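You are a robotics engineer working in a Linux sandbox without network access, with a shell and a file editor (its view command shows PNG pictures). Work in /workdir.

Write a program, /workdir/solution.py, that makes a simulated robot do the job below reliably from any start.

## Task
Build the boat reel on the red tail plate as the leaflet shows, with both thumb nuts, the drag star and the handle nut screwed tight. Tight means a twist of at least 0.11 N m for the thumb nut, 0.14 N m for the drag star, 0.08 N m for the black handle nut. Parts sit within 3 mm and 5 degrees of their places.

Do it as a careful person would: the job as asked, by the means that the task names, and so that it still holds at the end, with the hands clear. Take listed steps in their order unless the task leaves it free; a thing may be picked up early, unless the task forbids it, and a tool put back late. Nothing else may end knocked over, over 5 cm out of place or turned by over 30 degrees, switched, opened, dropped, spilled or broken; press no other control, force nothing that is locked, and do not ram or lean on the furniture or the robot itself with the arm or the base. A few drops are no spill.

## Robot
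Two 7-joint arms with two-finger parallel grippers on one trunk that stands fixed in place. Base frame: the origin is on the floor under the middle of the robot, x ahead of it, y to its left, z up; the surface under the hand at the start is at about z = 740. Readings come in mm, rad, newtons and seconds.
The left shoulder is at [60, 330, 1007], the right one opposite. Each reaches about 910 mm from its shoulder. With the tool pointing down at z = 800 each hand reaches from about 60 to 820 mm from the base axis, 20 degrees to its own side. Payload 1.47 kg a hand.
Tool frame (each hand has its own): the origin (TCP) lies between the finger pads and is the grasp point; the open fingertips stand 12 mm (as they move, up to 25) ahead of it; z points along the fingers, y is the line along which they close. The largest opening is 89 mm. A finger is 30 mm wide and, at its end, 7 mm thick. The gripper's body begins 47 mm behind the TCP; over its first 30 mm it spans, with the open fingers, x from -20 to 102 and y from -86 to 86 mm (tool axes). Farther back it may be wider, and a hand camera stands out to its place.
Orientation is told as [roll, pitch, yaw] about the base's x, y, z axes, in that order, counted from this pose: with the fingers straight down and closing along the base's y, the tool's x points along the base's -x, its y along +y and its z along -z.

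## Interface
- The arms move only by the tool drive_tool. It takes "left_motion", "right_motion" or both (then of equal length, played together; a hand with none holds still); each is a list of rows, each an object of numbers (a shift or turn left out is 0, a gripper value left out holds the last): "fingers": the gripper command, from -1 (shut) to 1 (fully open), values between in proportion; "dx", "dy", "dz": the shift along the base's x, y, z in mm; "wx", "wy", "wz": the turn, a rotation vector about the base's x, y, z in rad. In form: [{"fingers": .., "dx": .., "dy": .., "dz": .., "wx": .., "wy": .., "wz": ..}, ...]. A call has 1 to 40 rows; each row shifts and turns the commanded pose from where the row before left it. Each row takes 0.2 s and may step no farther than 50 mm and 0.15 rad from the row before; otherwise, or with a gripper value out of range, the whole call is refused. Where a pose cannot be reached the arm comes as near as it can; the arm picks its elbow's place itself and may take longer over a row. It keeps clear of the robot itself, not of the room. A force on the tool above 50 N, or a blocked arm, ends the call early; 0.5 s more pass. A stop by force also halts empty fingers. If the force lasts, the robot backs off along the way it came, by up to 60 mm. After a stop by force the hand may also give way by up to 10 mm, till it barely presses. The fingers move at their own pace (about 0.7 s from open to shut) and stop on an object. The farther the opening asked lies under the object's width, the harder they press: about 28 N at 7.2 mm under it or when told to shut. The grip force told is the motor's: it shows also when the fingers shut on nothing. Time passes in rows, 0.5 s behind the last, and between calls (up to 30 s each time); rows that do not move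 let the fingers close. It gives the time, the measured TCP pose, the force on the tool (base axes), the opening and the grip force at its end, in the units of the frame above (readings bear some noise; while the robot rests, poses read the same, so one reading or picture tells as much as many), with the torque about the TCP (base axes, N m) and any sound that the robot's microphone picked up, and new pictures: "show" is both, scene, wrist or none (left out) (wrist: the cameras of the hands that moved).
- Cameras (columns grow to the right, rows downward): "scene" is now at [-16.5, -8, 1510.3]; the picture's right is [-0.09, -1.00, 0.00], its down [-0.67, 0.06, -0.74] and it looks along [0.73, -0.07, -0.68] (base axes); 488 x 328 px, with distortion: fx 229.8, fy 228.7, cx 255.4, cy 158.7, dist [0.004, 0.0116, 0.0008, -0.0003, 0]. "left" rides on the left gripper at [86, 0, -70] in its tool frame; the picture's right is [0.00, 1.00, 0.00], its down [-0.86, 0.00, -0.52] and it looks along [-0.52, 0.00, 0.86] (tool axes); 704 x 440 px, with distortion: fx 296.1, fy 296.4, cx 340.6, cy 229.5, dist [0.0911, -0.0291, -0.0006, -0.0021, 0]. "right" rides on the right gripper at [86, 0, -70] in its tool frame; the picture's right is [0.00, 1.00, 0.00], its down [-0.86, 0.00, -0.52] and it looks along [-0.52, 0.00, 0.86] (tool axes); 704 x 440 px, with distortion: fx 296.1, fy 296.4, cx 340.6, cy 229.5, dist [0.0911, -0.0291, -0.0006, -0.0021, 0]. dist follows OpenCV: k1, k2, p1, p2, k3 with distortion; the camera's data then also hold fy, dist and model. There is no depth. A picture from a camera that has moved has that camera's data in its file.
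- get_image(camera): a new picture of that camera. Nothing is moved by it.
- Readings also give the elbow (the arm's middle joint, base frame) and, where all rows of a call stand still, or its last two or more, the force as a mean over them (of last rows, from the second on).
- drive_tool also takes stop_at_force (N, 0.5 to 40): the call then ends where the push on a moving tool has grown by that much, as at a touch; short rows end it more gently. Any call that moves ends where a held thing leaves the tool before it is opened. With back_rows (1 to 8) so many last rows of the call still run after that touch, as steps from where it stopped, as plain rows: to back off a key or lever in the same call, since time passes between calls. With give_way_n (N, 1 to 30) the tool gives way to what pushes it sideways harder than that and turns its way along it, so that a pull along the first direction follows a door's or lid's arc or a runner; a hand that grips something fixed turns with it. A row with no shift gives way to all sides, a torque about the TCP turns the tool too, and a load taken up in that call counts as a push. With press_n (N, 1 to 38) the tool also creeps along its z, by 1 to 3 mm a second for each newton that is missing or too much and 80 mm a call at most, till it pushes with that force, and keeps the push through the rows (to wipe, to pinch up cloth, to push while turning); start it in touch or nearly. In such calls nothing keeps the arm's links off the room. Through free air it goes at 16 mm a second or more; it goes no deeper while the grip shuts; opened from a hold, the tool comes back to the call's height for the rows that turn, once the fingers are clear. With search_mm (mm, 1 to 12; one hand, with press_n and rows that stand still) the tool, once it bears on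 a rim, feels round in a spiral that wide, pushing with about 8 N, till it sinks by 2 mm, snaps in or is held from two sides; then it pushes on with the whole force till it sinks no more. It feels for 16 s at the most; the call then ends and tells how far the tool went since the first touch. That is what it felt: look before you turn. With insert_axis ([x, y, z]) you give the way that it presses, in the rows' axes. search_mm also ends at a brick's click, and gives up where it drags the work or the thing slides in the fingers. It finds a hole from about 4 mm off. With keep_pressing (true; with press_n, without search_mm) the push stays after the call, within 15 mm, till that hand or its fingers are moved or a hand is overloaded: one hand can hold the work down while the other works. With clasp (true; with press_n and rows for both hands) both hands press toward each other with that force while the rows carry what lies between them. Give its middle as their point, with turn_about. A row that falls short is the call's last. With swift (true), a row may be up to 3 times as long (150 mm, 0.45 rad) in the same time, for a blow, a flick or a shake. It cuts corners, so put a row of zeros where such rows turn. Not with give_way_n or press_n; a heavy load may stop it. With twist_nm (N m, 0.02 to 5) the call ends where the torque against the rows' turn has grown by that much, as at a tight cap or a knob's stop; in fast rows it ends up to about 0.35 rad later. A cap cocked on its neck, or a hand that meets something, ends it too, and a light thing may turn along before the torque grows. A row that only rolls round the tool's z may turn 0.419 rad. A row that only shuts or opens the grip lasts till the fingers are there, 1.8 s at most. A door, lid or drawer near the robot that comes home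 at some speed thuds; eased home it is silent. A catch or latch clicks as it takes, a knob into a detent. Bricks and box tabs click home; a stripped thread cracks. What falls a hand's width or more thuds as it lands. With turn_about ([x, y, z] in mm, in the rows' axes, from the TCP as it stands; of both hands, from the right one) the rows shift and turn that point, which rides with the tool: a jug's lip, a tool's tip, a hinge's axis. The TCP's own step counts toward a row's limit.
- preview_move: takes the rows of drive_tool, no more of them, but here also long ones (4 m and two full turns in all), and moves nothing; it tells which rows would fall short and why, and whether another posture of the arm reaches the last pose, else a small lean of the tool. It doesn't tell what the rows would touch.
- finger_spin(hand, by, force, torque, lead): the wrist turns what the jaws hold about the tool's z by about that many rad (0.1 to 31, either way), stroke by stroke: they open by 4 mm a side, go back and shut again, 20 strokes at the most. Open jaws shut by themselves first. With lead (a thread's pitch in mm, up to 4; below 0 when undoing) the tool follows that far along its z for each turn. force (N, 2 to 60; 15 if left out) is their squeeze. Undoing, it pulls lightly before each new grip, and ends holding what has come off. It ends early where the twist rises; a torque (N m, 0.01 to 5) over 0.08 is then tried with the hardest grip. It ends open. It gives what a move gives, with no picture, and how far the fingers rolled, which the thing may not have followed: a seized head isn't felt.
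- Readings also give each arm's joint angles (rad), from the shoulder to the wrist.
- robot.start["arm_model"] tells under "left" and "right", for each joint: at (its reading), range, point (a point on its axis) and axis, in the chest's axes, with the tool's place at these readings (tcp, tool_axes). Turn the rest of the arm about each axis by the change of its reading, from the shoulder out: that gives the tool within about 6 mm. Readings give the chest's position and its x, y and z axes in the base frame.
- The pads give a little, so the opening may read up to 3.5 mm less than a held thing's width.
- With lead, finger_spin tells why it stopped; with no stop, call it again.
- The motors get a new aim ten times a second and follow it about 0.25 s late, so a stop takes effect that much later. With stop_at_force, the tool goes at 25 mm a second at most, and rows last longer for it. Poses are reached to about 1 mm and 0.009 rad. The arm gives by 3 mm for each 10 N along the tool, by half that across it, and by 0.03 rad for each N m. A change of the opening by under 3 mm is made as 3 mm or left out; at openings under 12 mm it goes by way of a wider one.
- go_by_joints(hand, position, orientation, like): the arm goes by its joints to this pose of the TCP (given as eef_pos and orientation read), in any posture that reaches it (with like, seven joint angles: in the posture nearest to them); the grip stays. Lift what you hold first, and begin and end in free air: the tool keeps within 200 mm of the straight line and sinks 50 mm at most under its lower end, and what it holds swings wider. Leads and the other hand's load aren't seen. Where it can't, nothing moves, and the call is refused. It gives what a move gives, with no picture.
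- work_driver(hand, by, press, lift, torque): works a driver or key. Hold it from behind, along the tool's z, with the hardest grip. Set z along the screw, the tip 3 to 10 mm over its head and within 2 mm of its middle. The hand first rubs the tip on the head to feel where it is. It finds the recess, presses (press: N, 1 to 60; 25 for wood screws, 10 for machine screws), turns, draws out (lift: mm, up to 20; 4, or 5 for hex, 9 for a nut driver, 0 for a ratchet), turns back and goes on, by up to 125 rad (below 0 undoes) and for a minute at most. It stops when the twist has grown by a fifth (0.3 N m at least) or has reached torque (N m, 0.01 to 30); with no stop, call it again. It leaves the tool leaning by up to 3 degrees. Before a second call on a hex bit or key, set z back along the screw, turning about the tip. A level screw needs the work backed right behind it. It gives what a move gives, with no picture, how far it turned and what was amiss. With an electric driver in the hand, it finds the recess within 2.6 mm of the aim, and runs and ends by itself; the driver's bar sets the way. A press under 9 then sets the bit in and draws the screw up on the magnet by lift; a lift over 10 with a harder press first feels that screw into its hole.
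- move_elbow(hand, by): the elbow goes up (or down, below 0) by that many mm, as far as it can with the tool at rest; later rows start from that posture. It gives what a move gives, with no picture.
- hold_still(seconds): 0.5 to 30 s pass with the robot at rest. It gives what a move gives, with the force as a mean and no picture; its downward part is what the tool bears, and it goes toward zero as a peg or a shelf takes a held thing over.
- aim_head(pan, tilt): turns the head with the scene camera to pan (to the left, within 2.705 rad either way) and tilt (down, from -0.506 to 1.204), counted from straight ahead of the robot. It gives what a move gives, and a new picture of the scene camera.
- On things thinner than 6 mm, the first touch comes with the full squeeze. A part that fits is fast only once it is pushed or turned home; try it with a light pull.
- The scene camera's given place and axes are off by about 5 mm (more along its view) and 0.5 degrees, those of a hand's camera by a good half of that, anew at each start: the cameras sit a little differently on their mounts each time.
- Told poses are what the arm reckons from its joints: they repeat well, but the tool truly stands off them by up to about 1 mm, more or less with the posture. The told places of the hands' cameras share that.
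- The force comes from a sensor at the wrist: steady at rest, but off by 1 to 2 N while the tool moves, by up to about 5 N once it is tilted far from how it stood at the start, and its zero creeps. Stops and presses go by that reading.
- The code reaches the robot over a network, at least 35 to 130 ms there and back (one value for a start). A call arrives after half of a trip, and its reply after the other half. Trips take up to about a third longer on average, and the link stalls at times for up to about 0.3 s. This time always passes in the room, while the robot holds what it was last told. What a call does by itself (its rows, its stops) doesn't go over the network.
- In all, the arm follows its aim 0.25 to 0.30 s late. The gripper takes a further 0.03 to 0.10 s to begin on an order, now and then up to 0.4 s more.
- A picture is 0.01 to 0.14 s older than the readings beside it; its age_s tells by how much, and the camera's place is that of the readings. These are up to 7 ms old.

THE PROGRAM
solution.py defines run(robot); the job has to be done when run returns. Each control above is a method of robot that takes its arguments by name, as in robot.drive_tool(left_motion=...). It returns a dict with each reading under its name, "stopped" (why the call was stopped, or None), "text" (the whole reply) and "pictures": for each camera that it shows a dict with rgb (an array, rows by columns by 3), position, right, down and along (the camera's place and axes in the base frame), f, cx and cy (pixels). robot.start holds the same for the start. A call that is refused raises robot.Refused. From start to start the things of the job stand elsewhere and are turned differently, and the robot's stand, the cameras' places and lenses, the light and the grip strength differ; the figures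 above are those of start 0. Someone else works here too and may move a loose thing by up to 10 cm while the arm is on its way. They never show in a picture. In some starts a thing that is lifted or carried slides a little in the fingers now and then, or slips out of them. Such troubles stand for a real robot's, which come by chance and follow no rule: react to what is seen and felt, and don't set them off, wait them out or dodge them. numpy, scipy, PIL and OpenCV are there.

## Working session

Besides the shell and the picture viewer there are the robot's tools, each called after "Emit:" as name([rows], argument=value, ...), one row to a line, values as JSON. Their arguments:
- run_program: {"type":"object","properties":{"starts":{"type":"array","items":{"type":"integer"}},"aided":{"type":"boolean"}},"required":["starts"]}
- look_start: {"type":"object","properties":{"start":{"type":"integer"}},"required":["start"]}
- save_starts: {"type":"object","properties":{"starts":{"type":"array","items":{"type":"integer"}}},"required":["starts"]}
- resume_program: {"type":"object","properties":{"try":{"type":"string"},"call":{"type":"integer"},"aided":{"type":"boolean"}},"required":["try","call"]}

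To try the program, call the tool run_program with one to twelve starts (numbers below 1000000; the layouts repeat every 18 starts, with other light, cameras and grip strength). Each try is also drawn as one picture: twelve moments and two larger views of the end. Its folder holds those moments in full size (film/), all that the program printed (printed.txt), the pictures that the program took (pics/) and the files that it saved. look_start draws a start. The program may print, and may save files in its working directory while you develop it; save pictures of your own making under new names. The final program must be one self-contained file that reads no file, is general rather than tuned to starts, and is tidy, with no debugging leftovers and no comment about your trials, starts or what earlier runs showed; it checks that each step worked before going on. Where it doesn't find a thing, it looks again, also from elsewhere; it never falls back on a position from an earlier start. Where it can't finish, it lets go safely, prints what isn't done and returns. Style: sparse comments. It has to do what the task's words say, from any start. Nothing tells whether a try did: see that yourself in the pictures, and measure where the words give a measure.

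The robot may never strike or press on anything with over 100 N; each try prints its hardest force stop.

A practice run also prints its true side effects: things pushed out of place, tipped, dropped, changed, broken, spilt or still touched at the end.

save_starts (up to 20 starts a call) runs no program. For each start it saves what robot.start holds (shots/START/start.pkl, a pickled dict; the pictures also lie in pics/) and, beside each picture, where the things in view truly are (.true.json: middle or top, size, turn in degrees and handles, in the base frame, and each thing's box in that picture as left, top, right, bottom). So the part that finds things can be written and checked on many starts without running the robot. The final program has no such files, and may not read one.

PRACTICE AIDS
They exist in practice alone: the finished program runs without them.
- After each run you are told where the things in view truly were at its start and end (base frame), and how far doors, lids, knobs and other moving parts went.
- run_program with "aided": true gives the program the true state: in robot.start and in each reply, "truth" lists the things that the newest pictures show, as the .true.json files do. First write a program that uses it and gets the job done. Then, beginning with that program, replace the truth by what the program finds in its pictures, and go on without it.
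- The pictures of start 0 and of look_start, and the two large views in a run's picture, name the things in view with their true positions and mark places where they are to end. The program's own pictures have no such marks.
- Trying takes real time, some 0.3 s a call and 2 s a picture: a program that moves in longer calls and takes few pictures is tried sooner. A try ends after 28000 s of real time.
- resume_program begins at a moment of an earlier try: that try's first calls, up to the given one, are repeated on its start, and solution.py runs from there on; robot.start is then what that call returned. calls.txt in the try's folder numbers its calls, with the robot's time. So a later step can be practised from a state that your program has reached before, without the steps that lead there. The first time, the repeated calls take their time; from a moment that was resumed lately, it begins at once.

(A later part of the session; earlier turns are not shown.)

```bash
cd /workdir; cat src/a_geometry.py src/b_models.py
```

```text
"""Builds the boat reel on its tail plate with two arms, guided by the hand cameras and by touch."""
import copy
import itertools
from collections import namedtuple
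from functools import cached_property, partial

import cv2
import numpy as np
from numpy import pi
from numpy.linalg import inv, norm
from scipy.spatial import KDTree
from scipy.spatial.transform import Rotation

TABLE = 740.0
BOARD = 12.0
UP = np.array([0.0, 0.0, 1.0])


# ---------------------------------------------------------------- poses

def pose(place=(0, 0, 0), axes=np.eye(3)):
    T = np.eye(4)
    T[:3, :3], T[:3, 3] = axes, place
    return T


def shift(x=0.0, y=0.0, z=0.0):
    return pose((x, y, z))


def turn(x=0.0, y=0.0, z=0.0):
    return pose(axes=cv2.Rodrigues(np.array([x, y, z], float))[0])


def apply(T, points):
    return np.asarray(points) @ T[:3, :3].T + T[:3, 3]


def turn_of(T):
    return Rotation.from_matrix(T[:3, :3]).as_rotvec()


def twist_of(T):
    return np.r_[T[:3, 3], turn_of(T)]


def from_twist(twist):
    return shift(*twist[:3]) @ turn(*twist[3:])


def about(point, T):
    return shift(*point) @ T @ shift(*-np.asarray(point))


def yaw_of(T):
    return np.arctan2(T[1, 0], T[0, 0])


def tilt_of(T):
    return np.arccos(np.clip(T[2, 2], -1, 1))


def wrap(angle):
    return (angle + pi) % (2 * pi) - pi


def ramp(x, zero, one):
    return np.clip((x - zero) / (one - zero), 0, 1)


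def unit(v):
    return v / np.maximum(norm(v, axis=-1, keepdims=True), 1e-9)


# ---------------------------------------------------------------- shapes

STEEL, BRASS, BLACK, RED, CREAM, SLATE, PINE, HOLE = COLOURS = range(8)
DIRECTIONS = np.array([[np.sqrt(1 - z * z) * np.cos(2.4 * i), np.sqrt(1 - z * z) * np.sin(2.4 * i), z]
                       for i, z in enumerate(np.linspace(-0.99, 0.99, 120))])


class Prism:
    """A convex outline (anticlockwise) drawn out from z0 to z1."""

    def __init__(self, outline, z0, z1, colour, T=np.eye(4)):
        a = np.array(outline, float)
        b = np.roll(a, -1, 0)
        n = len(a)
        along = np.c_[unit(b - a), np.zeros(n)]
        out = np.cross(along, UP)
        heights = np.linspace(z0, z1, int((z1 - z0) / 2) + 3)[1:-1]
        edges, skin = [], []
        for i in range(n):
            length = norm(b[i] - a[i])
            count = max(1, round(length / 2))
            for u in (np.arange(count) + 0.5) / count:
                x, y = a[i] + u * (b[i] - a[i])
                edges += [[(x, y, z0), along[i], out[i], -UP], [(x, y, z1), along[i], out[i], UP]]
                skin += [[x, y, z, *out[i], length / count * (z1 - z0) / len(heights)] for z in heights]
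            edges += [[(*a[i], z), UP, out[i - 1], out[i]] for z in heights]
        step = np.clip(np.ptp(a, axis=0).min() / 6, 1, 3)
        grid = np.mgrid[a[:, 0].min() + step / 2:a[:, 0].max():step, a[:, 1].min() + step / 2:a[:, 1].max():step]
        grid = grid.reshape(2, -1).T
        limits = (out[:, :2] * a).sum(1)
        for x, y in grid[(grid @ out[:, :2].T < limits).all(1)]:
            skin += [[x, y, z0, 0, 0, -1, step ** 2], [x, y, z1, 0, 0, 1, step ** 2]]
        R = T[:3, :3]
        skin = np.array(skin)
        self.colour = colour
        self.corners = apply(T, np.r_[np.c_[a, np.full(n, z0)], np.c_[a, np.full(n, z1)]])
        self.normals = np.r_[out, [UP, -UP]] @ R.T
        self.limits = np.r_[limits, z1, -z0] + self.normals @ T[:3, 3]
        self.edges = np.array(edges) @ R.T
        self.edges[:, 0] += T[:3, 3]
        self.skin = np.c_[apply(T, skin[:, :3]), skin[:, 3:6] @ R.T, skin[:, 6]]

    def holds(self, points):
        return (points @ self.normals.T < self.limits).all(1)


def rod(x, y, diameter, z0, z1, colour):
    n = 2 * int(7 + diameter / 4)
    angles = np.arange(n) * 2 * pi / n
    radius = diameter / (1 + np.cos(pi / n))
    return Prism(np.c_[x + radius * np.cos(angles), y + radius * np.sin(angles)], z0, z1, colour)


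def bore(x, y, diameter, z0, z1):
    return rod(x, y, diameter, z0 - 0.05, z1 + 0.05, HOLE)


def block(x0, x1, y0, y1, z0, z1, colour):
    return Prism([(x0, y0), (x1, y0), (x1, y1), (x0, y1)], z0, z1, colour)


class Shape:
    """A union of prisms, with samples of its edges (point, direction, two face normals) and of its skin."""

    def __init__(self, *prisms):
        self.prisms = prisms
        self.normals = np.concatenate([p.normals for p in prisms]).astype(np.float32)
        self.limits = np.concatenate([p.limits for p in prisms]).astype(np.float32)
        self.firsts = np.cumsum([0] + [len(p.limits) for p in prisms[:-1]])
        self.colours = np.array([p.colour for p in prisms])
        self.corners = np.concatenate([p.corners for p in prisms if p.colour != HOLE])
        self.centre = (self.corners.min(0) + self.corners.max(0)) / 2
        self.radius = norm(self.corners - self.centre, axis=1).max()
        edges, skin, owners = [], [], []
        for i, p in enumerate(prisms):
            e, s = p.edges, p.skin
            across = 0.2 * (e[:, 2] - e[:, 3])
            for q in prisms:
                if q is not p:
                    buried = q.holds(e[:, 0] + 0.02 * (e[:, 2] + e[:, 3]))
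                    if q.colour == p.colour:
                        buried |= q.holds(e[:, 0] + across) | q.holds(e[:, 0] - across)
                    e, across = e[~buried], across[~buried]
                    s = s[~q.holds(s[:, :3] + (0.02 if prisms.index(q) > i else -0.02) * s[:, 3:6])]
            edges.append(e)
            owners.append(np.full(len(e), i))
            skin.append(np.c_[s, np.full(len(s), p.colour)])
        mix = np.random.default_rng(0).permutation
        order = mix(sum(map(len, edges)))
        self.edges, self.owners = np.concatenate(edges)[order], np.concatenate(owners)[order]
        self.skin = mix(np.concatenate(skin))
        self.mouths = []
        for p in prisms:
            low, high = p.corners.min(0), p.corners.max(0)
            for z, side in [(low[2], -1), (high[2], 1)] * (p.colour == HOLE):
                middle = np.r_[(low + high)[:2] / 2, z]
                if not any(q.holds(middle[None])[0] for q in prisms if q is not p):
                    self.mouths.append((middle, (high - low)[0] / 2, side))

    @cached_property
    def cloud(self):
        """Points all over the shape, to keep clear of."""
        points = np.r_[self.edges[:, 0], self.skin[:, :3]]
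        cells = np.round(points / (10 if self.radius > 200 else 2))
        return points[np.unique(cells, axis=0, return_index=True)[1]]

    @cached_property
    def patches(self):
        """An even spread of skin samples, and the area that each shows toward each of DIRECTIONS."""
        skin = self.skin[(self.skin[:, 7] != HOLE) | (abs(self.skin[:, 5]) > 0.5)]
        keys = np.c_[skin[:, :3], 0.3 * self.radius * skin[:, 3:6], 99 * (skin[:, 7] == HOLE)]
        gap, owner, chosen = np.full(len(skin), np.inf), np.zeros(len(skin), int), []
        for k in range(220):
            distance = norm(keys - keys[gap.argmax()], axis=1)
            owner[distance < gap], gap = k, np.minimum(gap, distance)
        for k in np.unique(owner):
            group = np.flatnonzero(owner == k)
            chosen.append(group[norm(keys[group] - keys[group].mean(0), axis=1).argmin()])
        area = np.bincount(owner, skin[:, 6] * np.where(skin[:, 7] == HOLE, 3, 1))[owner[chosen]]
        seen = [self.cast(np.eye(4), eye, skin[chosen, :3] - eye)[0] > 0.999 for eye in 1000 * DIRECTIONS]
        return skin[chosen].astype(np.float32), (np.array(seen) * area).astype(np.float32)

    def cast(self, T, eye, rays):
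        """Where each ray (as a share of its length) first meets the shape, and the colour there."""
        depth, colour = np.full(len(rays), np.inf), np.full(len(rays), -1)
        eye, rays = apply(inv(T), eye), rays @ T[:3, :3]
        near = norm(np.cross(unit(rays), self.centre - eye), axis=1) < self.radius
        if near.any():
            rate = self.normals @ rays[near].T.astype(np.float32) + np.float32(1e-9)
            t = (self.limits - self.normals @ eye.astype(np.float32))[:, None] / rate
            enter = np.maximum.reduceat(np.where(rate < 0, t, -np.inf), self.firsts)
            leave = np.minimum.reduceat(np.where(rate > 0, t, np.inf), self.firsts)
            enter[(enter > leave) | (enter < 0)] = np.inf
            depth[near], colour[near] = enter.min(0), self.colours[enter.argmin(0)]
        return depth, np.where(np.isinf(depth), -1, colour)

# ---------------------------------------------------------------- the kit, in mm, each part as it sits in the reel

STUDS = [(-39.0, 0.0), (39.0, 0.0)]
FOOT_RODS = [(-18.0, 34.6), (18.0, 34.6)]
SHAFT = (0.0, -23.0)
KNOB = (-51.0, 0.0)

JIG = Shape(block(-69.7, 69.7, -69.7, 69.7, 0.5, 11.4, SLATE),
            *[rod(s * x, y, 9.3, 11.4, 22.7, CREAM) for x, y in [(37.2, 37.4), (45.4, -26.1), (11.6, -54.8)]
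              for s in (-1, 1)])
TAIL = Shape(rod(0, 0, 94, 2, 13.6, RED), block(-5.9, 5.9, -58.8, -46, 2, 9, STEEL),
             rod(0, -40, 11, 13.6, 57.6, STEEL), rod(0, 0, 4.3, 13.6, 75.6, STEEL),
             *[rod(*p, 4.5, 13.6, 89.4, STEEL) for p in STUDS], *[rod(*p, 4.3, 13.6, 65, STEEL) for p in FOOT_RODS])
SPOOL = Shape(rod(0, 0, 58.4, 0.5, 2, STEEL), rod(0, 0, 50.6, 2, 40.5, BRASS), rod(0, 0, 58.4, 40.5, 42, STEEL),
              bore(0, 0, 7, 0.5, 42))
FOOT = Shape(rod(-18, 0, 10.6, 0, 44, STEEL), rod(18, 0, 10.6, 0, 44, STEEL), block(-17, 17, 4, 8.5, 4, 40, STEEL),
             Prism([(-38, 18), (-28, 14.8), (-12, 13), (12, 13), (28, 14.8), (38, 18),
                    (38, 26), (28, 29.2), (12, 31), (-12, 31), (-28, 29.2), (-38, 26)], -11.5, -8.5, STEEL, turn(x=pi / 2)),
             bore(-18, 0, 5.1, 0, 44), bore(18, 0, 5.1, 0, 44))
PILLAR = Shape(rod(0, 0, 11.8, 0, 43.7, STEEL), bore(0, 0, 5.1, 0, 43.7))
BRIDGE = Shape(rod(0, 0, 94, 0.8, 3.6, STEEL), rod(*SHAFT, 7.5, 3.6, 48, STEEL), rod(*SHAFT, 5.5, 48, 69, STEEL),
               *[bore(*p, 4.8, 0.8, 3.6) for p in [(0, 0)] + STUDS + FOOT_RODS])
PINION = Shape(rod(0, 0, 13.4, 0, 12, STEEL), bore(0, 0, 4.8, 0, 12))
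GEAR = Shape(rod(0, 0, 31.6, 0, 8, BRASS), bore(0, 0, 8, 0, 8))
WASHER = Shape(rod(0, 0, 26.8, 0.3, 2.6, BLACK), bore(0, 0, 8, 0.3, 2.6))
SPACER = Shape(rod(0, 0, 24.2, 0, 2, BRASS), rod(0, 0, 14.2, 2, 21, BRASS), bore(0, 0, 8, 0, 21))
COVER = Shape(rod(0, 0, 93.6, 0, 19.6, RED), rod(*SHAFT, 24.3, 19.6, 28.5, RED), rod(0, 3.7, 16.4, 19.6, 30, STEEL),
              bore(*SHAFT, 15, 0, 28.5), *[bore(*p, 4.8, 0, 19.6) for p in STUDS])
THUMB_NUT = Shape(rod(0, 0, 17.6, 0, 9.5, BRASS), bore(0, 0, 4.9, 0, 9.5))
STAR = Shape(*[Prism([(0, -5.5), (27.5, -2.9), (27.5, 2.9), (0, 5.5)], 0.3, 8.7, STEEL, turn(z=0.4 * pi * k))
               for k in range(5)], rod(0, 0, 18.6, 0.3, 8.7, STEEL), bore(0, 0, 8, 0.3, 8.7))
CRANK = Shape(rod(0, 0, 16, 0, 10.4, STEEL), rod(28, 0, 18, 0, 11, STEEL), block(-55, 28, -5.2, 5.2, 0, 4.6, STEEL),
              rod(*KNOB, 17, 6, 33.5, CREAM), bore(0, 0, 6, 0, 10.4))
CAP_NUT = Shape(rod(0, 0, 17.3, 0, 12, BLACK), rod(0, 0, 12.5, 12, 14.8, BLACK), bore(0, 0, 5.8, 0, 5))
STAND = Shape(JIG.prisms[0], rod(0, 0, 94, 14, 25.6, RED))
LEAFLET = Shape(Prism([(-96.5, 0), (96.5, 0), (0, 265)], -210, 210, CREAM, turn(x=pi / 2)))
LEAFLET_ROOM = Shape(Prism([(-101, 0), (101, 0), (5, 275), (-5, 275)], -220, 220, CREAM, turn(x=pi / 2)))


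def plank(pegs, top):
    return Shape(block(-100, 100, -135, 135, 0, BOARD, PINE), *[rod(*p, 4.5, BOARD, top, PINE) for p in pegs])


PLANKS = {1: plank([(47, -19), (47, -85), (-32, 93), (-70, 93), (-70, 27), (-68, -13)], 36),
          -1: plank([(58, -15), (-68, 53), (-68, -3), (-68, -53), (-68, -103)], 23)}


# least: the twist asked for; twist: the one aimed at; clear: how far the fingertips stay over the nut's seat
Thread = namedtuple("Thread", "turns travel least twist clear", defaults=[-np.inf])


class Part:
    """A part, its seat on the tail plate and the line along its z where the pads may bear."""

    def __init__(self, name, shape, seat, tip, grip, width, closing=None, spins=0, flips=False, thread=None):
        self.name, self.shape, self.seat = name, shape, shift(*seat)
        self.tip = tip              # height of the rod's tip that it goes over
        self.rise = tip - seat[2] + 8       # a height over its seat from which it is clear of that tip
        self.grip = grip            # x, y, lowest z, highest z
        self.width = width
        self.closing = closing      # directions that it may be gripped along; None for any
        self.spins = spins          # how many turns about z look alike; 0 for all
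        self.flips = flips          # whether either end may be up
        self.thread = thread
        self.pace = 2 * pi / len(closing) if spins == 5 else 0.01     # the turn from one grip on it to the next
        self.blind = len(shape.mouths) == 1
        self.colour = np.bincount(shape.skin[:, 7].astype(int), shape.skin[:, 6]).argmax()
        base = norm(shape.prisms[0].corners[:, :2], axis=1).max()
        self.settles = 0 if spins == 1 else max(np.degrees(np.arctan2(base, shape.centre[2])) - 16, 0)   # from this tilt
        self.flip = about(shape.centre, turn(y=pi))
        self.pose = None

    def fills(self, opening):
        """Whether fingers that shut to this opening hold the part; a star is narrower across three of its tips."""
        return -(8 if self.shape is STAR else 4) < opening - self.width < 4

    def grip_frame(self, closing):
        """The frame on the grip line whose y is this closing direction; a star is held by two of its tips."""
        frame = shift(*self.grip[:2]) @ turn(z=closing - pi / 2)
        return frame @ shift(x=6.5 * np.sin(5 * closing)) if self.shape is STAR else frame

    def alike(self, A, B):
        """Whether two poses are much the same but for the part's symmetries."""
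        if norm(apply(A, self.shape.centre) - apply(B, self.shape.centre)) > 5:
            return False
        T = inv(A) @ B
        if self.flips and T[2, 2] < 0:
            T = T @ self.flip
        return tilt_of(T) < 0.3 and (not self.spins or abs(wrap(yaw_of(T) * self.spins)) < 0.3 * self.spins)


def kit():
    star_sides = pi / 2 + pi / 5 * np.arange(10)
    return [Part("spool", SPOOL, (0, 0, 14), 76, (0, 0, 28, 42), 58, flips=True),
            Part("foot", FOOT, (0, 34.6, 14), 65, (0, 0, 0, 44), 46.6, [0, pi], 1, True),
            *[Part("pillar", PILLAR, (*p, 14), 90, (0, 0, 0, 44), 12, flips=True) for p in STUDS[::-1]],
            Part("bridge plate", BRIDGE, (0, 0, 58), 90, (*SHAFT, 8, 46), 7.5, spins=1),
            Part("pinion", PINION, (0, 0, 62), 76, (0, 0, 0, 12), 13.4, flips=True),
            Part("main gear", GEAR, (*SHAFT, 62), 127, (0, 0, 0, 8), 32, flips=True),
            Part("drag washer", WASHER, (*SHAFT, 70), 127, (0, 0, 0, 3), 27, flips=True),
            Part("spacer", SPACER, (*SHAFT, 73), 127, (0, 0, 5, 21), 14.2),
            Part("side cover", COVER, (0, 0, 62), 127, (*SHAFT, 20, 29), 24.5, spins=1),
            *[Part("thumb nut", THUMB_NUT, (*p, 82), 90, (0, 0, 0, 9.5), 18, flips=True,
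                   thread=Thread(6, 4.7, 0.11, 0.2)) for p in STUDS[::-1]],
            Part("drag star", STAR, (*SHAFT, 94), 127, (0, 0, 0, 9), 54, star_sides, 5, True,
                 Thread(6, 7.5, 0.14, 0.21)),
            Part("crank", CRANK, (*SHAFT, 106), 127, (0, 0, 2, 11), 16, [pi / 2, -pi / 2], 1),
            Part("handle nut", CAP_NUT, (*SHAFT, 117), 127, (0, 0, 0, 12), 17.6, thread=Thread(7, 8, 0.08, 0.16, 6))]
```

```bash
cd /workdir; cat src/c_vision.py src/d_finding.py
```

```text
# ---------------------------------------------------------------- seeing

def tip_of(opening):
    """How far the fingertips stand ahead of the TCP."""
    return np.interp(opening, [0, 13, 21.4, 34.3, 43.9, 56.1, 66.7, 77.9, 88.8],
                     [24.3, 25, 25, 24.5, 23.6, 21.8, 19.4, 16.2, 12.3])


FINGER = Shape(block(-15, 15, 0, 7, -40, 0, BLACK), block(-11, 11, 7, 13.5, -42, -6, BLACK),
               block(-19, 19, 2, 24, -56, -36, BLACK), block(-19, 19, 10, 50, -80, -46, BLACK))


def fingers_at(tool, opening):
    return [(FINGER, tool @ turn(z=a) @ shift(0, opening / 2, tip_of(opening))) for a in (0, pi)]


class Camera:
    """A hand camera: straightens its pictures and keeps the correction to its told place."""

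    def __init__(self, picture):
        self.size = picture["rgb"].shape[1::-1]
        self.told_focal = np.array([picture["f"], picture["fy"]])
        self.middle = np.array([picture["cx"], picture["cy"]])
        K = np.array([[picture["f"], 0, picture["cx"]], [0, picture["fy"], picture["cy"]], [0, 0, 1]])
        self.maps = cv2.initUndistortRectifyMap(K, np.array(picture["dist"]), None, K, self.size, cv2.CV_32FC1)
        self.valid = cv2.erode(cv2.remap(np.ones(self.size[::-1], np.uint8), *self.maps, cv2.INTER_NEAREST),
                               np.ones((7, 7)), borderValue=0) > 0
        self.fix, self.white = np.zeros(7), np.zeros(3)

    def balance(self, views):
        """Sets the white point by the bare wood of the table's near side."""
        spots = np.mgrid[350:500:10, -500:500:10, TABLE:TABLE + 1].reshape(3, -1).T
        wood = [sample(v.rgb, v.project(spots[v.shows(spots)])[:, None])[:, 0] for v in views]
        tones = np.log(np.concatenate(wood) + 6.0)
        light = tones.mean(1, keepdims=True)
        self.white = np.median(tones - light, axis=0) + np.median(light) - [0.24, 0, -0.245]


class View:
    def __init__(self, camera, picture, tool, opening):
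        self.camera, self.tool, self.fingers = camera, tool, fingers_at(tool, opening)
        straight = cv2.remap(picture["rgb"], *camera.maps, cv2.INTER_CUBIC, borderMode=cv2.BORDER_REPLICATE)
        self.rgb = cv2.GaussianBlur(straight, None, 0.6)
        self.told = pose(picture["position"], np.array([picture["right"], picture["down"], picture["along"]]).T)
        self.place()

    def place(self):
        self.pose = self.told @ from_twist(self.camera.fix[:6])
        self.eye = self.pose[:3, 3]
        self.focal = self.camera.told_focal * (1 + self.camera.fix[6])

    def project(self, points):
        c = (points - self.eye) @ self.pose[:3, :3]
        return c[..., :2] / np.maximum(c[..., 2:], 1) * self.focal + self.camera.middle

    def rays(self, pixels):
        return np.c_[(pixels - self.camera.middle) / self.focal, np.ones(len(pixels))] @ self.pose[:3, :3].T

    def shows(self, points, blockers=()):
        u, v = np.clip(self.project(points), 0, np.array(self.camera.size) - 1).astype(int).T
        seen = self.camera.valid[v, u]
        for shape, T in [*self.fingers, *blockers]:
            rays = points[seen] - self.eye
            seen[seen] = shape.cast(T, self.eye, rays)[0] > 1 - 0.7 / norm(rays, axis=1)
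        return seen

    @cached_property
    def colours(self):
        """How well each pixel matches each colour, from -100 to 100."""
        r, g, b = cv2.split(np.log(self.rgb + np.float32(6)) - self.camera.white.astype(np.float32))
        red, blue, light = r - g, b - g, (r + g + b) / 3
        warmth, hue = (red - blue) / 2, (red + blue) / 2
        tint = np.hypot(warmth, 1.5 * hue)
        dip = cv2.morphologyEx(light, cv2.MORPH_BLACKHAT, np.ones((9, 9)))
        match = {STEEL: ramp(tint, 0.15, 0.08) * ramp(light, -0.7, -0.3),
                 BRASS: ramp(blue, -0.45, -0.62),
                 BLACK: ramp(tint + 0.05 * np.maximum(light, -0.7), 0.15, 0.1) * ramp(light, 0.25, -0.05),
                 RED: ramp(hue, 0.04, 0.1),
                 CREAM: ramp(warmth, 0.19, 0.13) * ramp(abs(hue), 0.09, 0.05) * ramp(light, -0.5, -0.1),
                 SLATE: ramp(warmth, 0.03, -0.03) * ramp(light, 0.6, 0.3),
                 PINE: ramp(hue, -0.015, -0.05) * ramp(blue, -0.62, -0.45),
                 HOLE: 0.5 + 0.5 * np.maximum(ramp(light, -1.2, -1.8), ramp(dip, 0.3, 0.8))}
        return np.dstack([(200 * match[c] - 100).astype(np.int8) for c in COLOURS])

    def cover(self, things, margin=2):
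        """The pixels taken up by these things."""
        mask = np.zeros(self.rgb.shape[:2], np.uint8)
        for shape, T in things:
            for prism in shape.prisms:
                outline = np.clip(self.project(apply(T, prism.corners)), -20000, 20000)
                cv2.fillConvexPoly(mask, cv2.convexHull(np.rint(outline).astype(np.int32)), 1)
        return cv2.dilate(mask, np.ones((2 * margin + 1,) * 2)) > 0

    def render(self, things):
        """The colour that these things would show at each pixel; -1 beside them."""
        width, height = self.camera.size
        rays = self.rays(np.mgrid[:height:2, :width:2].reshape(2, -1)[::-1].T + 0.5)
        depth, colour = np.array([shape.cast(T, self.eye, rays) for shape, T in things]).transpose(1, 0, 2)
        return colour[depth.argmin(0), np.arange(len(rays))].reshape(height // 2, -1).repeat(2, 0).repeat(2, 1)


def sample(image, pixels):
    return cv2.remap(image, pixels.astype(np.float32), None, cv2.INTER_LINEAR, borderMode=cv2.BORDER_REPLICATE)


class Trace:
    """The visible edges of a shape in one view, with the picture's contrast along a short line across each."""

    def __init__(self, view, shape, T, blockers, reach):
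        eye = apply(inv(T), view.eye)
        point, along, n1, n2 = shape.edges.transpose(1, 0, 2)
        sight = unit(eye - point)
        f1, f2 = (n1 * sight).sum(1), (n2 * sight).sum(1)
        outline = (f1 > 0) != (f2 > 0)
        chosen = np.flatnonzero(outline | (f1 > 0.1) & (f2 > 0.1) & ((n1 * n2).sum(1) < 0.5))
        chosen = chosen[:500]
        points = apply(T, point[chosen])
        pixels = view.project(points)
        step = view.project(points + 0.1 * along[chosen] @ T[:3, :3].T) - pixels
        normals = unit(step[:, ::-1] * [1, -1])
        self.count = len(chosen)
        seen = view.shows(points, [(shape, T), *blockers])
        if seen.any():
            depth = (points[seen] - view.eye) @ view.pose[:3, 2]
            beside = [view.eye + view.rays(pixels[seen] + s * normals[seen]) * depth[:, None] for s in (-3, 3)]
            seen[seen] = view.shows(beside[0], blockers) & view.shows(beside[1], blockers)
        self.view, self.index = view, chosen[seen]
        self.points, self.pixels, self.normals = points[seen], pixels[seen], normals[seen]
        self.span = np.minimum(norm(step[seen], axis=1) * 20 / 3, 1)
        self.offsets = np.arange(-reach, reach + 0.1, 0.5)
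        self.contrast = np.zeros((0, len(self.offsets)))
        if seen.any():
            lines = self.pixels[:, None] + np.arange(-reach - 0.5, reach + 0.6, 0.5)[:, None] * self.normals[:, None]
            side = self.normals[:, None, ::-1] * [1, -1]
            tones = np.log(sum(sample(view.rgb, lines + s * side) / 3 for s in (-1, 0, 1)) + 25)
            change = tones[:, 2:] - tones[:, :-2]
            grey = change.mean(2, keepdims=True)
            self.contrast = np.sqrt(grey[..., 0] ** 2 + 4 * ((change - grey) ** 2).sum(2))

    def slopes(self, frame):
        """How far each edge moves in the picture per twist of the shape in this frame."""
        view = self.view
        c = (self.points - view.eye) @ view.pose[:3, :3]
        g = self.normals * view.focal / c[:, 2:]
        g = np.c_[g, -(g * c[:, :2]).sum(1) / c[:, 2]] @ view.pose[:3, :3].T @ frame[:3, :3]
        return np.c_[g, np.cross(apply(inv(frame), self.points), g)]

    def pull(self, moved, blur):
        """Where the nearby contrast draws each edge, and how much that is to be trusted."""
        power = self.contrast ** 2
        peak = np.zeros_like(power)
        peak[:, 1:-1] = power[:, 1:-1] * (power[:, 1:-1] >= np.maximum(power[:, 2:], power[:, :-2]))
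        bend = np.zeros_like(power)
        bend[:, 1:-1] = (power[:, 2:] - power[:, :-2]) / (2 * power[:, 1:-1] - power[:, 2:] - power[:, :-2] + 1e-9) / 4
        at = self.offsets + np.clip(bend, -0.25, 0.25)
        weight = peak / (peak + 0.012) * np.exp(-0.5 * ((at - moved[:, None]) / blur) ** 2)
        total = weight.sum(1)
        return (weight * at).sum(1) / (total + 1e-9), total / (total + 0.3) * self.span


def refine(shape, T, views, spread, blockers=(), reaches=(6, 3, 3), frame=None, riders=()):
    """Moves a shape and its riders onto their edges; spread is the uncertainty along and about the frame's axes."""
    if frame is None:
        frame = shift(*apply(T, shape.centre))
    local, prior = inv(frame) @ T, np.diag(1 / np.square(spread))
    for reach in reaches:
        group = [(s, frame @ local @ inv(T) @ P) for s, P in [(shape, T), *riders]]
        traces = [Trace(view, *thing, [*blockers, *group[:i], *group[i + 1:]], reach + 2)
                  for view in views for i, thing in enumerate(group)]
        traces = [trace for trace in traces if len(trace.index)]
        if not traces:
            break
        slopes = [t.slopes(frame) for t in traces]
        J = np.concatenate(slopes)
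        so_far, step = twist_of(local @ inv(T) @ frame), np.zeros(6)
        for blur in np.linspace(reach / 2, max(reach / 4, 0.9), 5):
            target, weight = np.concatenate([t.pull(s @ step, blur) for t, s in zip(traces, slopes)], axis=1)
            weight *= 0.5
            step = np.linalg.solve(J.T @ (J * weight[:, None]) + prior, J.T @ (weight * target) - prior @ so_far)
        local = from_twist(step) @ local
    return frame @ local


def calibrate(views, things):
    """Finds each camera's true seat from views of the same things, given as (shape, pose, spread)."""
    cameras = list(dict.fromkeys(v.camera for v in views))
    spread = np.r_[np.tile([3, 3, 3, 0.008, 0.008, 0.008, 0.01], len(cameras)), np.ravel([t[2] for t in things])]
    state = np.r_[np.ravel([c.fix for c in cameras]), np.zeros(6 * len(things))]
    first, prior = 7 * len(cameras), np.diag(spread ** -2.0)
    for reach in (14, 10, 7, 5, 3, 3, 0):
        poses = [T @ from_twist(x) for (_, T, _), x in zip(things, state[first:].reshape(-1, 6))]
        for camera, fix in zip(cameras, state[:first].reshape(-1, 7)):
            camera.fix = fix.copy()
        for view in views:
            view.place()
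        if not reach:
            return poses
        placed = [(t[0], T) for t, T in zip(things, poses)]
        traces, slopes = [], []
        for view, (i, (shape, T)) in itertools.product(views, enumerate(placed)):
            trace = Trace(view, shape, T, placed[:i] + placed[i + 1:], reach + 2)
            J, k = np.zeros((len(trace.index), len(state))), 7 * cameras.index(view.camera)
            J[:, k:k + 6] = -trace.slopes(view.pose)
            J[:, k + 6] = ((trace.pixels - view.camera.middle) * trace.normals).sum(1)
            J[:, first + 6 * i:first + 6 * i + 6] = trace.slopes(T)
            traces.append(trace)
            slopes.append(J)
        J, step = np.concatenate(slopes), np.zeros(len(state))
        for blur in np.linspace(reach / 2, max(reach / 4, 1.2), 6):
            target, weight = np.concatenate([t.pull(s @ step, blur) for t, s in zip(traces, slopes)], axis=1)
            weight *= 0.1
            step = np.linalg.solve(J.T @ (J * weight[:, None]) + prior, J.T @ (weight * target) - prior @ state)
        state += step

# ---------------------------------------------------------------- finding

class Sight:
    """Views of a place, less the pixels that lie off the working area or that known things account for."""
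    top = 21.0      # how far over the table a thing may rest

    def __init__(self, views, area, things=()):
        self.views, self.area, self.things, self.free = list(views), area, [], []
        for view in views:
            rays = view.rays(np.mgrid[:view.camera.size[1]:4, :view.camera.size[0]:4].reshape(2, -1)[::-1].T + 1.5)
            ground = view.eye + rays * ((TABLE - view.eye[2]) / np.minimum(rays[:, 2:], -1e-3))
            inside = ((ground[:, :2] > area[0]) & (ground[:, :2] < area[1])).all(1)
            inside = cv2.resize(inside.reshape(-1, view.camera.size[0] // 4).astype(np.uint8), view.camera.size) > 0
            self.free.append(view.camera.valid & inside & ~view.cover(view.fingers, 4))
        self.explain(*things)

    def explain(self, *things):
        self.things += things
        self.free = [free & ~view.cover(things) for view, free in zip(self.views, self.free)]

    def of(self, point, radius, count=4):
        """The few views that show this place best, as (view, free pixels)."""
        ring = point + radius * DIRECTIONS
        ranked = []
        for view, free in zip(self.views, self.free):
            u, v = np.clip(view.project(ring), 0, np.array(view.camera.size) - 1).astype(int).T
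            if free[v, u].mean() > 0.25:
                ranked.append((free[v, u].mean() / norm(view.eye - point), view, free))
        return [r[1:] for r in sorted(ranked, key=lambda r: -r[0])[:count]]

    def blobs(self, colour):
        """Unexplained patches of a colour, as (area in mm2, view, pixels), the largest first."""
        found = []
        for view, free in zip(self.views, self.free):
            mask = ((view.colours[..., colour] > 40) & free).astype(np.uint8)
            mask = cv2.morphologyEx(mask, cv2.MORPH_OPEN, np.ones((2, 2)))
            _, labels, stats, middles = cv2.connectedComponentsWithStats(mask)
            for k in np.flatnonzero(stats[1:, 4] > 30) + 1:
                depth = (TABLE + 20 - view.eye[2]) / view.rays(middles[k:k + 1])[0, 2]
                pixels = np.argwhere(labels == k)[::1 + stats[k, 4] // 400, ::-1]
                found.append((stats[k, 4] * (depth / view.focal[0]) ** 2, view, pixels))
        return sorted(found, key=lambda blob: -blob[0])

    def bears(self, places):
        """Whether a thing could rest with its middle at each of these places."""
        return np.ones(len(places), bool)

    def guesses(self, view, pixels, count, rng):
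        """Places in space behind some of these pixels."""
        middle = pixels.mean(0)
        picked = middle + (pixels[rng.integers(len(pixels), size=count)] - middle) * rng.uniform(0, 1, (count, 1))
        rays = view.rays(picked + rng.normal(size=(count, 2)) * 2)
        return view.eye + rays * ((TABLE + rng.uniform(4, self.top + 24, (count, 1)) - view.eye[2]) / rays[:, 2:])


class ReelSight(Sight):
    """For a part that has fallen on the reel or its jig: known things take only the pixels where they look like it."""
    top = 115.0

    def __init__(self, views, area, things, part):
        super().__init__(views, area)
        self.things = list(things)
        for view, free in zip(self.views, self.free):
            expected = view.render(things)
            slate = (expected == SLATE) & (cv2.blur(view.colours[..., SLATE].astype(np.float32), (5, 5)) > 0)
            alike = slate | (expected == part.colour) | (expected == CREAM)
            free &= cv2.dilate(alike.astype(np.uint8), np.ones((5, 5))) == 0
        self.solid = KDTree(np.concatenate([apply(T, shape.cloud) for shape, T in things]))
        self.floors = KDTree(np.concatenate([apply(T, shape.skin[shape.skin[:, 5] > 0.9, :3]) for shape, T in things]))
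        self.heights = np.ptp(part.shape.corners, axis=0).min() / 2, part.shape.radius

    def bears(self, places):
        low, high = self.heights
        return ((self.solid.query(places)[0] > min(0.8 * low, 6))
                & (self.floors.query(places - UP * (low + high) / 2)[0] < (high - low) / 2 + 3))

    def guesses(self, view, pixels, count, rng):
        places = super().guesses(view, pixels, 8 * count, rng)
        places = places[self.bears(places)]
        return places[view.shows(places, self.things)][:count]


def attitudes(count, lean, rng):
    """Random attitudes that lean by no more than this angle."""
    angles = rng.uniform(-pi, pi, (count, 3))
    angles[:, 1] = np.arccos(rng.uniform(np.cos(lean), 1, count))
    return Rotation.from_euler("zyz", angles).as_matrix()


def colour_fit(shape, axes, places, shown):
    """For many poses: the area whose colour fits less that which doesn't, and the whole area that is judged."""
    patches, areas = shape.patches
    points = np.c_[patches[:, :3] - shape.centre, np.ones(len(patches))].astype(np.float32).T
    normals, colour = patches[:, 3:6].T, patches[:, 7].astype(np.int32)
    rising = axes[:, 2].astype(np.float32) @ normals
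    score, whole = np.zeros(len(axes)), np.zeros(len(axes))
    for view, free in shown:
        width, height = view.camera.size
        lens = np.array([[view.focal[0], 0, view.camera.middle[0] + 0.5],
                         [0, view.focal[1], view.camera.middle[1] + 0.5], [0, 0, 1]]) @ view.pose[:3, :3].T
        offsets = places - view.eye
        matrices = (lens @ np.concatenate([axes, offsets[..., None]], axis=2)).astype(np.float32)
        u, v, w = matrices.transpose(1, 0, 2) @ points
        w = np.maximum(w, 1)
        pixel = np.clip(v / w, 0, height - 1).astype(np.int32) * width + np.clip(u / w, 0, width - 1).astype(np.int32)
        toward = -unit(offsets).astype(np.float32)
        local = np.einsum("nij,ni->nj", axes, toward).astype(np.float32)
        facing = local @ normals
        weight = np.maximum(facing, 0) * areas[(local @ DIRECTIONS.T).argmax(1)] * free.take(pixel)
        # Steel shows its own colour only where it mirrors the room rather than the table.
        weight *= np.where(colour == STEEL, ramp(2 * facing * rising - toward[:, 2:], -0.2, 0.2), np.float32(1))
        score += (weight * view.colours.take(pixel * len(COLOURS) + colour)).sum(1) / 100
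        whole += weight @ (colour != HOLE)
    return score, whole


def hole_fit(shape, axes, places, views):
    """For many poses: how much darker than their rims those holes look that face a camera."""
    ring = np.array([[np.cos(a), np.sin(a), 0] for a in np.arange(8) * pi / 4])
    score = np.zeros(len(axes))
    for (middle, radius, side), view in itertools.product(shape.mouths, views):
        spots = np.r_[0.4 * radius * ring, (radius + 2) * ring] + middle - shape.centre
        spots = spots @ axes.transpose(0, 2, 1) + places[:, None]
        light = np.log(sample(view.rgb, view.project(spots)).mean(2) + 6)
        depth = np.sort(light[:, 8:], axis=1)[:, 1] - light[:, :8].mean(1)
        facing = side * (axes[:, :, 2] * unit(view.eye - places)).sum(1)
        score += ramp(facing, 0.15, 0.4) * (np.clip(depth, 0, 0.8) - 0.2) * view.shows(spots[:, 0])
    return score


def edge_fit(shape, T, views, blockers=()):
    """The share of a shape's visible edges that the pictures bear out, and how many were looked at."""
    hits, count = 0.0, 0.0
    for view in views:
        trace = Trace(view, shape, T, blockers, 3)
        hits += trace.pull(np.zeros(len(trace.index)), 0.9)[1].sum()
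        count += 0.77 * trace.span.sum()
    return hits / (count + 3), count


def search(shape, sight, shown, places, lean, rng, chains=14):
    """The poses that fit the colours best, grown from guesses at the shape's middle; the best first."""
    corners = (shape.corners - shape.centre)[::1 + len(shape.corners) // 100]
    freedom, brood = (np.ones(3), 40) if lean else (UP, 24)

    def judge(axes, places):
        lowest = (axes[:, 2] @ corners.T).min(1)
        places[:, 2] = np.clip(places[:, 2], TABLE - 1 - lowest, TABLE + sight.top - lowest)
        return np.where(sight.bears(places), colour_fit(shape, axes, places, shown)[0], -np.inf)

    axes, places = attitudes(len(places), lean, rng), places.copy()
    scores = judge(axes, places)
    best = np.argsort(-scores)[:chains]
    for stride in (0.3, 0.25, 0.2, 0.15, 0.11, 0.08, 0.06, 0.04, 0.03):
        jolt = rng.normal(size=(2, brood * len(best), 3)) * rng.uniform(0, stride, (2, brood * len(best), 1))
        jolt[:, ::brood] = 0
        axes = Rotation.from_rotvec(1.5 * jolt[0] * freedom).as_matrix() @ np.repeat(axes[best], brood, 0)
        places = np.repeat(places[best], brood, 0) + jolt[1] * (shape.radius + 10)
        scores = judge(axes, places)
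        best = scores.reshape(-1, brood).argmax(1) + brood * np.arange(len(best))
        best = best[np.argsort(-scores[best])[:max(chains // 2, len(best) - 1)]]
    return [pose(places[i], axes[i]) @ shift(*-shape.centre) for i in best if scores[i] > 0]


def level(shape, T, height=None):
    """The same pose stood upright, with its foot at this height."""
    T = about(apply(T, shape.centre), turn(*unit(np.cross(T[:3, 2], UP)) * tilt_of(T))) @ T
    return T if height is None else shift(z=height - T[2, 3]) @ T


def find_fixture(shape, colour, sight, rng, side=0):
    """The pose of a large thing that stands on the table, from the largest patches of its colour."""
    places = [sight.guesses(view, pixels, 500, rng) for area, view, pixels in sight.blobs(colour) if area > 1500]
    places = [p for p in places if side * (p[:, 1].mean() - np.mean(sight.area, 0)[1]) >= 0][:3]
    if not places:
        return None
    places = np.concatenate(places) + rng.normal(size=(500 * len(places), 3)) * shape.radius / 5
    shown = sight.of(np.median(places, 0), shape.radius / 2, 8)
    for T in search(shape, sight, shown, places, 0, rng)[:1]:
        T = refine(shape, level(shape, T, TABLE), [view for view, _ in shown], [20, 20, 0.1, 1e-4, 1e-4, 0.2],
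                   sight.things, (14, 8, 4, 3))
        return T if abs(yaw_of(T)) < pi / 2 else T @ turn(z=pi)


class Match:
    """A pose of a part, drawn onto the edges in the views, with how well it accounts for them."""

    def __init__(self, part, T, shown, blockers, reaches=(5, 3)):
        shape, views = part.shape, [view for view, _ in shown]
        lean, spin = 1e-4 if tilt_of(T) < 0.01 else 0.1, 0.1 if part.spins else 1e-4
        T = refine(shape, T, views, [2, 2, 2, lean, lean, max(lean, spin)], blockers, reaches)
        if part.flips and T[2, 2] < 0:
            T = T @ part.flip
        self.upright = tilt_of(T) < 0.095
        for height in (TABLE, TABLE + BOARD):
            if self.upright and abs(level(shape, T)[2, 3] - height) < 4:
                T = refine(shape, level(shape, T, height), views, [2, 2, 0.01, 1e-4, 1e-4, spin], blockers, (3, 3))
        self.part, self.pose, self.middle = part, T, apply(T, shape.centre)
        score, whole = colour_fit(shape, T[None, :3, :3], self.middle[None], shown)
        self.score, self.fill = score[0] / len(views), score[0] / (whole[0] + 5)
        self.holes = hole_fit(shape, T[None, :3, :3], self.middle[None], views)[0]
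        self.edges, self.seen = edge_fit(shape, T, views, blockers)
        self.merit = max(self.score, 1) ** 0.5 * self.edges * (1.2 if self.upright else 1)
        if part.blind:
            self.merit *= np.exp(np.clip(self.holes, -1, 1) / 2)
        self.sound = self.fill > 0.3 and self.edges > 0.45


def matches(part, sight, shown, places, blockers, rng, each=1):
    """The best few upright, leaning and other poses of a part at these places."""
    found, shape, views = [], part.shape, [view for view, _ in shown]
    for lean, share in ((0, 0.3), (0.8, 0.4), (pi, 1)):
        kept = []
        for T in search(shape, sight, shown, places[:int(share * len(places))], lean, rng):
            if len(kept) < each and not any(part.alike(T, other) for other in kept):
                kept.append(T)
        for T in kept:
            match = Match(part, T, shown, blockers)
            if part.spins == 1 and norm(shape.centre[:2]) < 1:
                turns = Rotation.from_rotvec(np.arange(0, 2 * pi, 0.025)[:, None] * UP).as_matrix()
                match = Match(part, by_holes(shape, match.pose[:3, :3] @ turns, match.middle, views, rng), shown, blockers)
            found.append(match)
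    if part.blind and found:
        middle = max(found, key=lambda m: m.merit).middle
        found.append(Match(part, by_holes(shape, attitudes(4000, pi, rng), middle, views, rng), shown, blockers, (2,)))
    return sorted((m for m in found if sight.bears(m.middle[None])[0]), key=lambda m: -m.merit)


def by_holes(shape, axes, middle, views, rng):
    """Of these attitudes about a known middle, the one that puts the holes on dark spots."""
    places = middle + rng.normal(size=(len(axes), 3)) * 0.3
    best = hole_fit(shape, axes, places, views).argmax()
    return pose(places[best], axes[best]) @ shift(*-shape.centre)


def candidates(parts, sight, rng):
    """For each patch of colour, the largest first, the best match among those parts that have no pose yet."""
    blobs = [(*blob, colour) for colour in (RED, BRASS, STEEL, BLACK) for blob in sight.blobs(colour)]
    tried = []
    for _, view, pixels, colour in sorted(blobs, key=lambda blob: -blob[0]):
        free = sight.free[sight.views.index(view)][pixels[:, 1], pixels[:, 0]]
        kinds = {p.name: p for p in parts if p.pose is None and colour in p.shape.colours}
        if free.mean() < 0.4 or free.sum() < 30 or not kinds:
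            continue
        places = sight.guesses(view, pixels[free], 2000, rng)
        if len(places) < 100:
            continue
        middle = np.median(places, 0)
        shown = sight.of(middle, 20)
        if sum(norm(middle - other) < 20 for other in tried) >= 3 or len(shown) < 2:
            continue
        tried.append(middle)
        found = [m for part in kinds.values() for m in matches(part, sight, shown, places, sight.things, rng)]
        if any(m.sound for m in found):
            yield max((m for m in found if m.sound), key=lambda m: m.merit)


def identify(parts, sight, rng):
    """Gives these parts their poses, as far as they can be seen."""
    for match in candidates(parts, sight, rng):
        match.part.pose = match.pose
        sight.explain((match.part.shape, match.pose))
```

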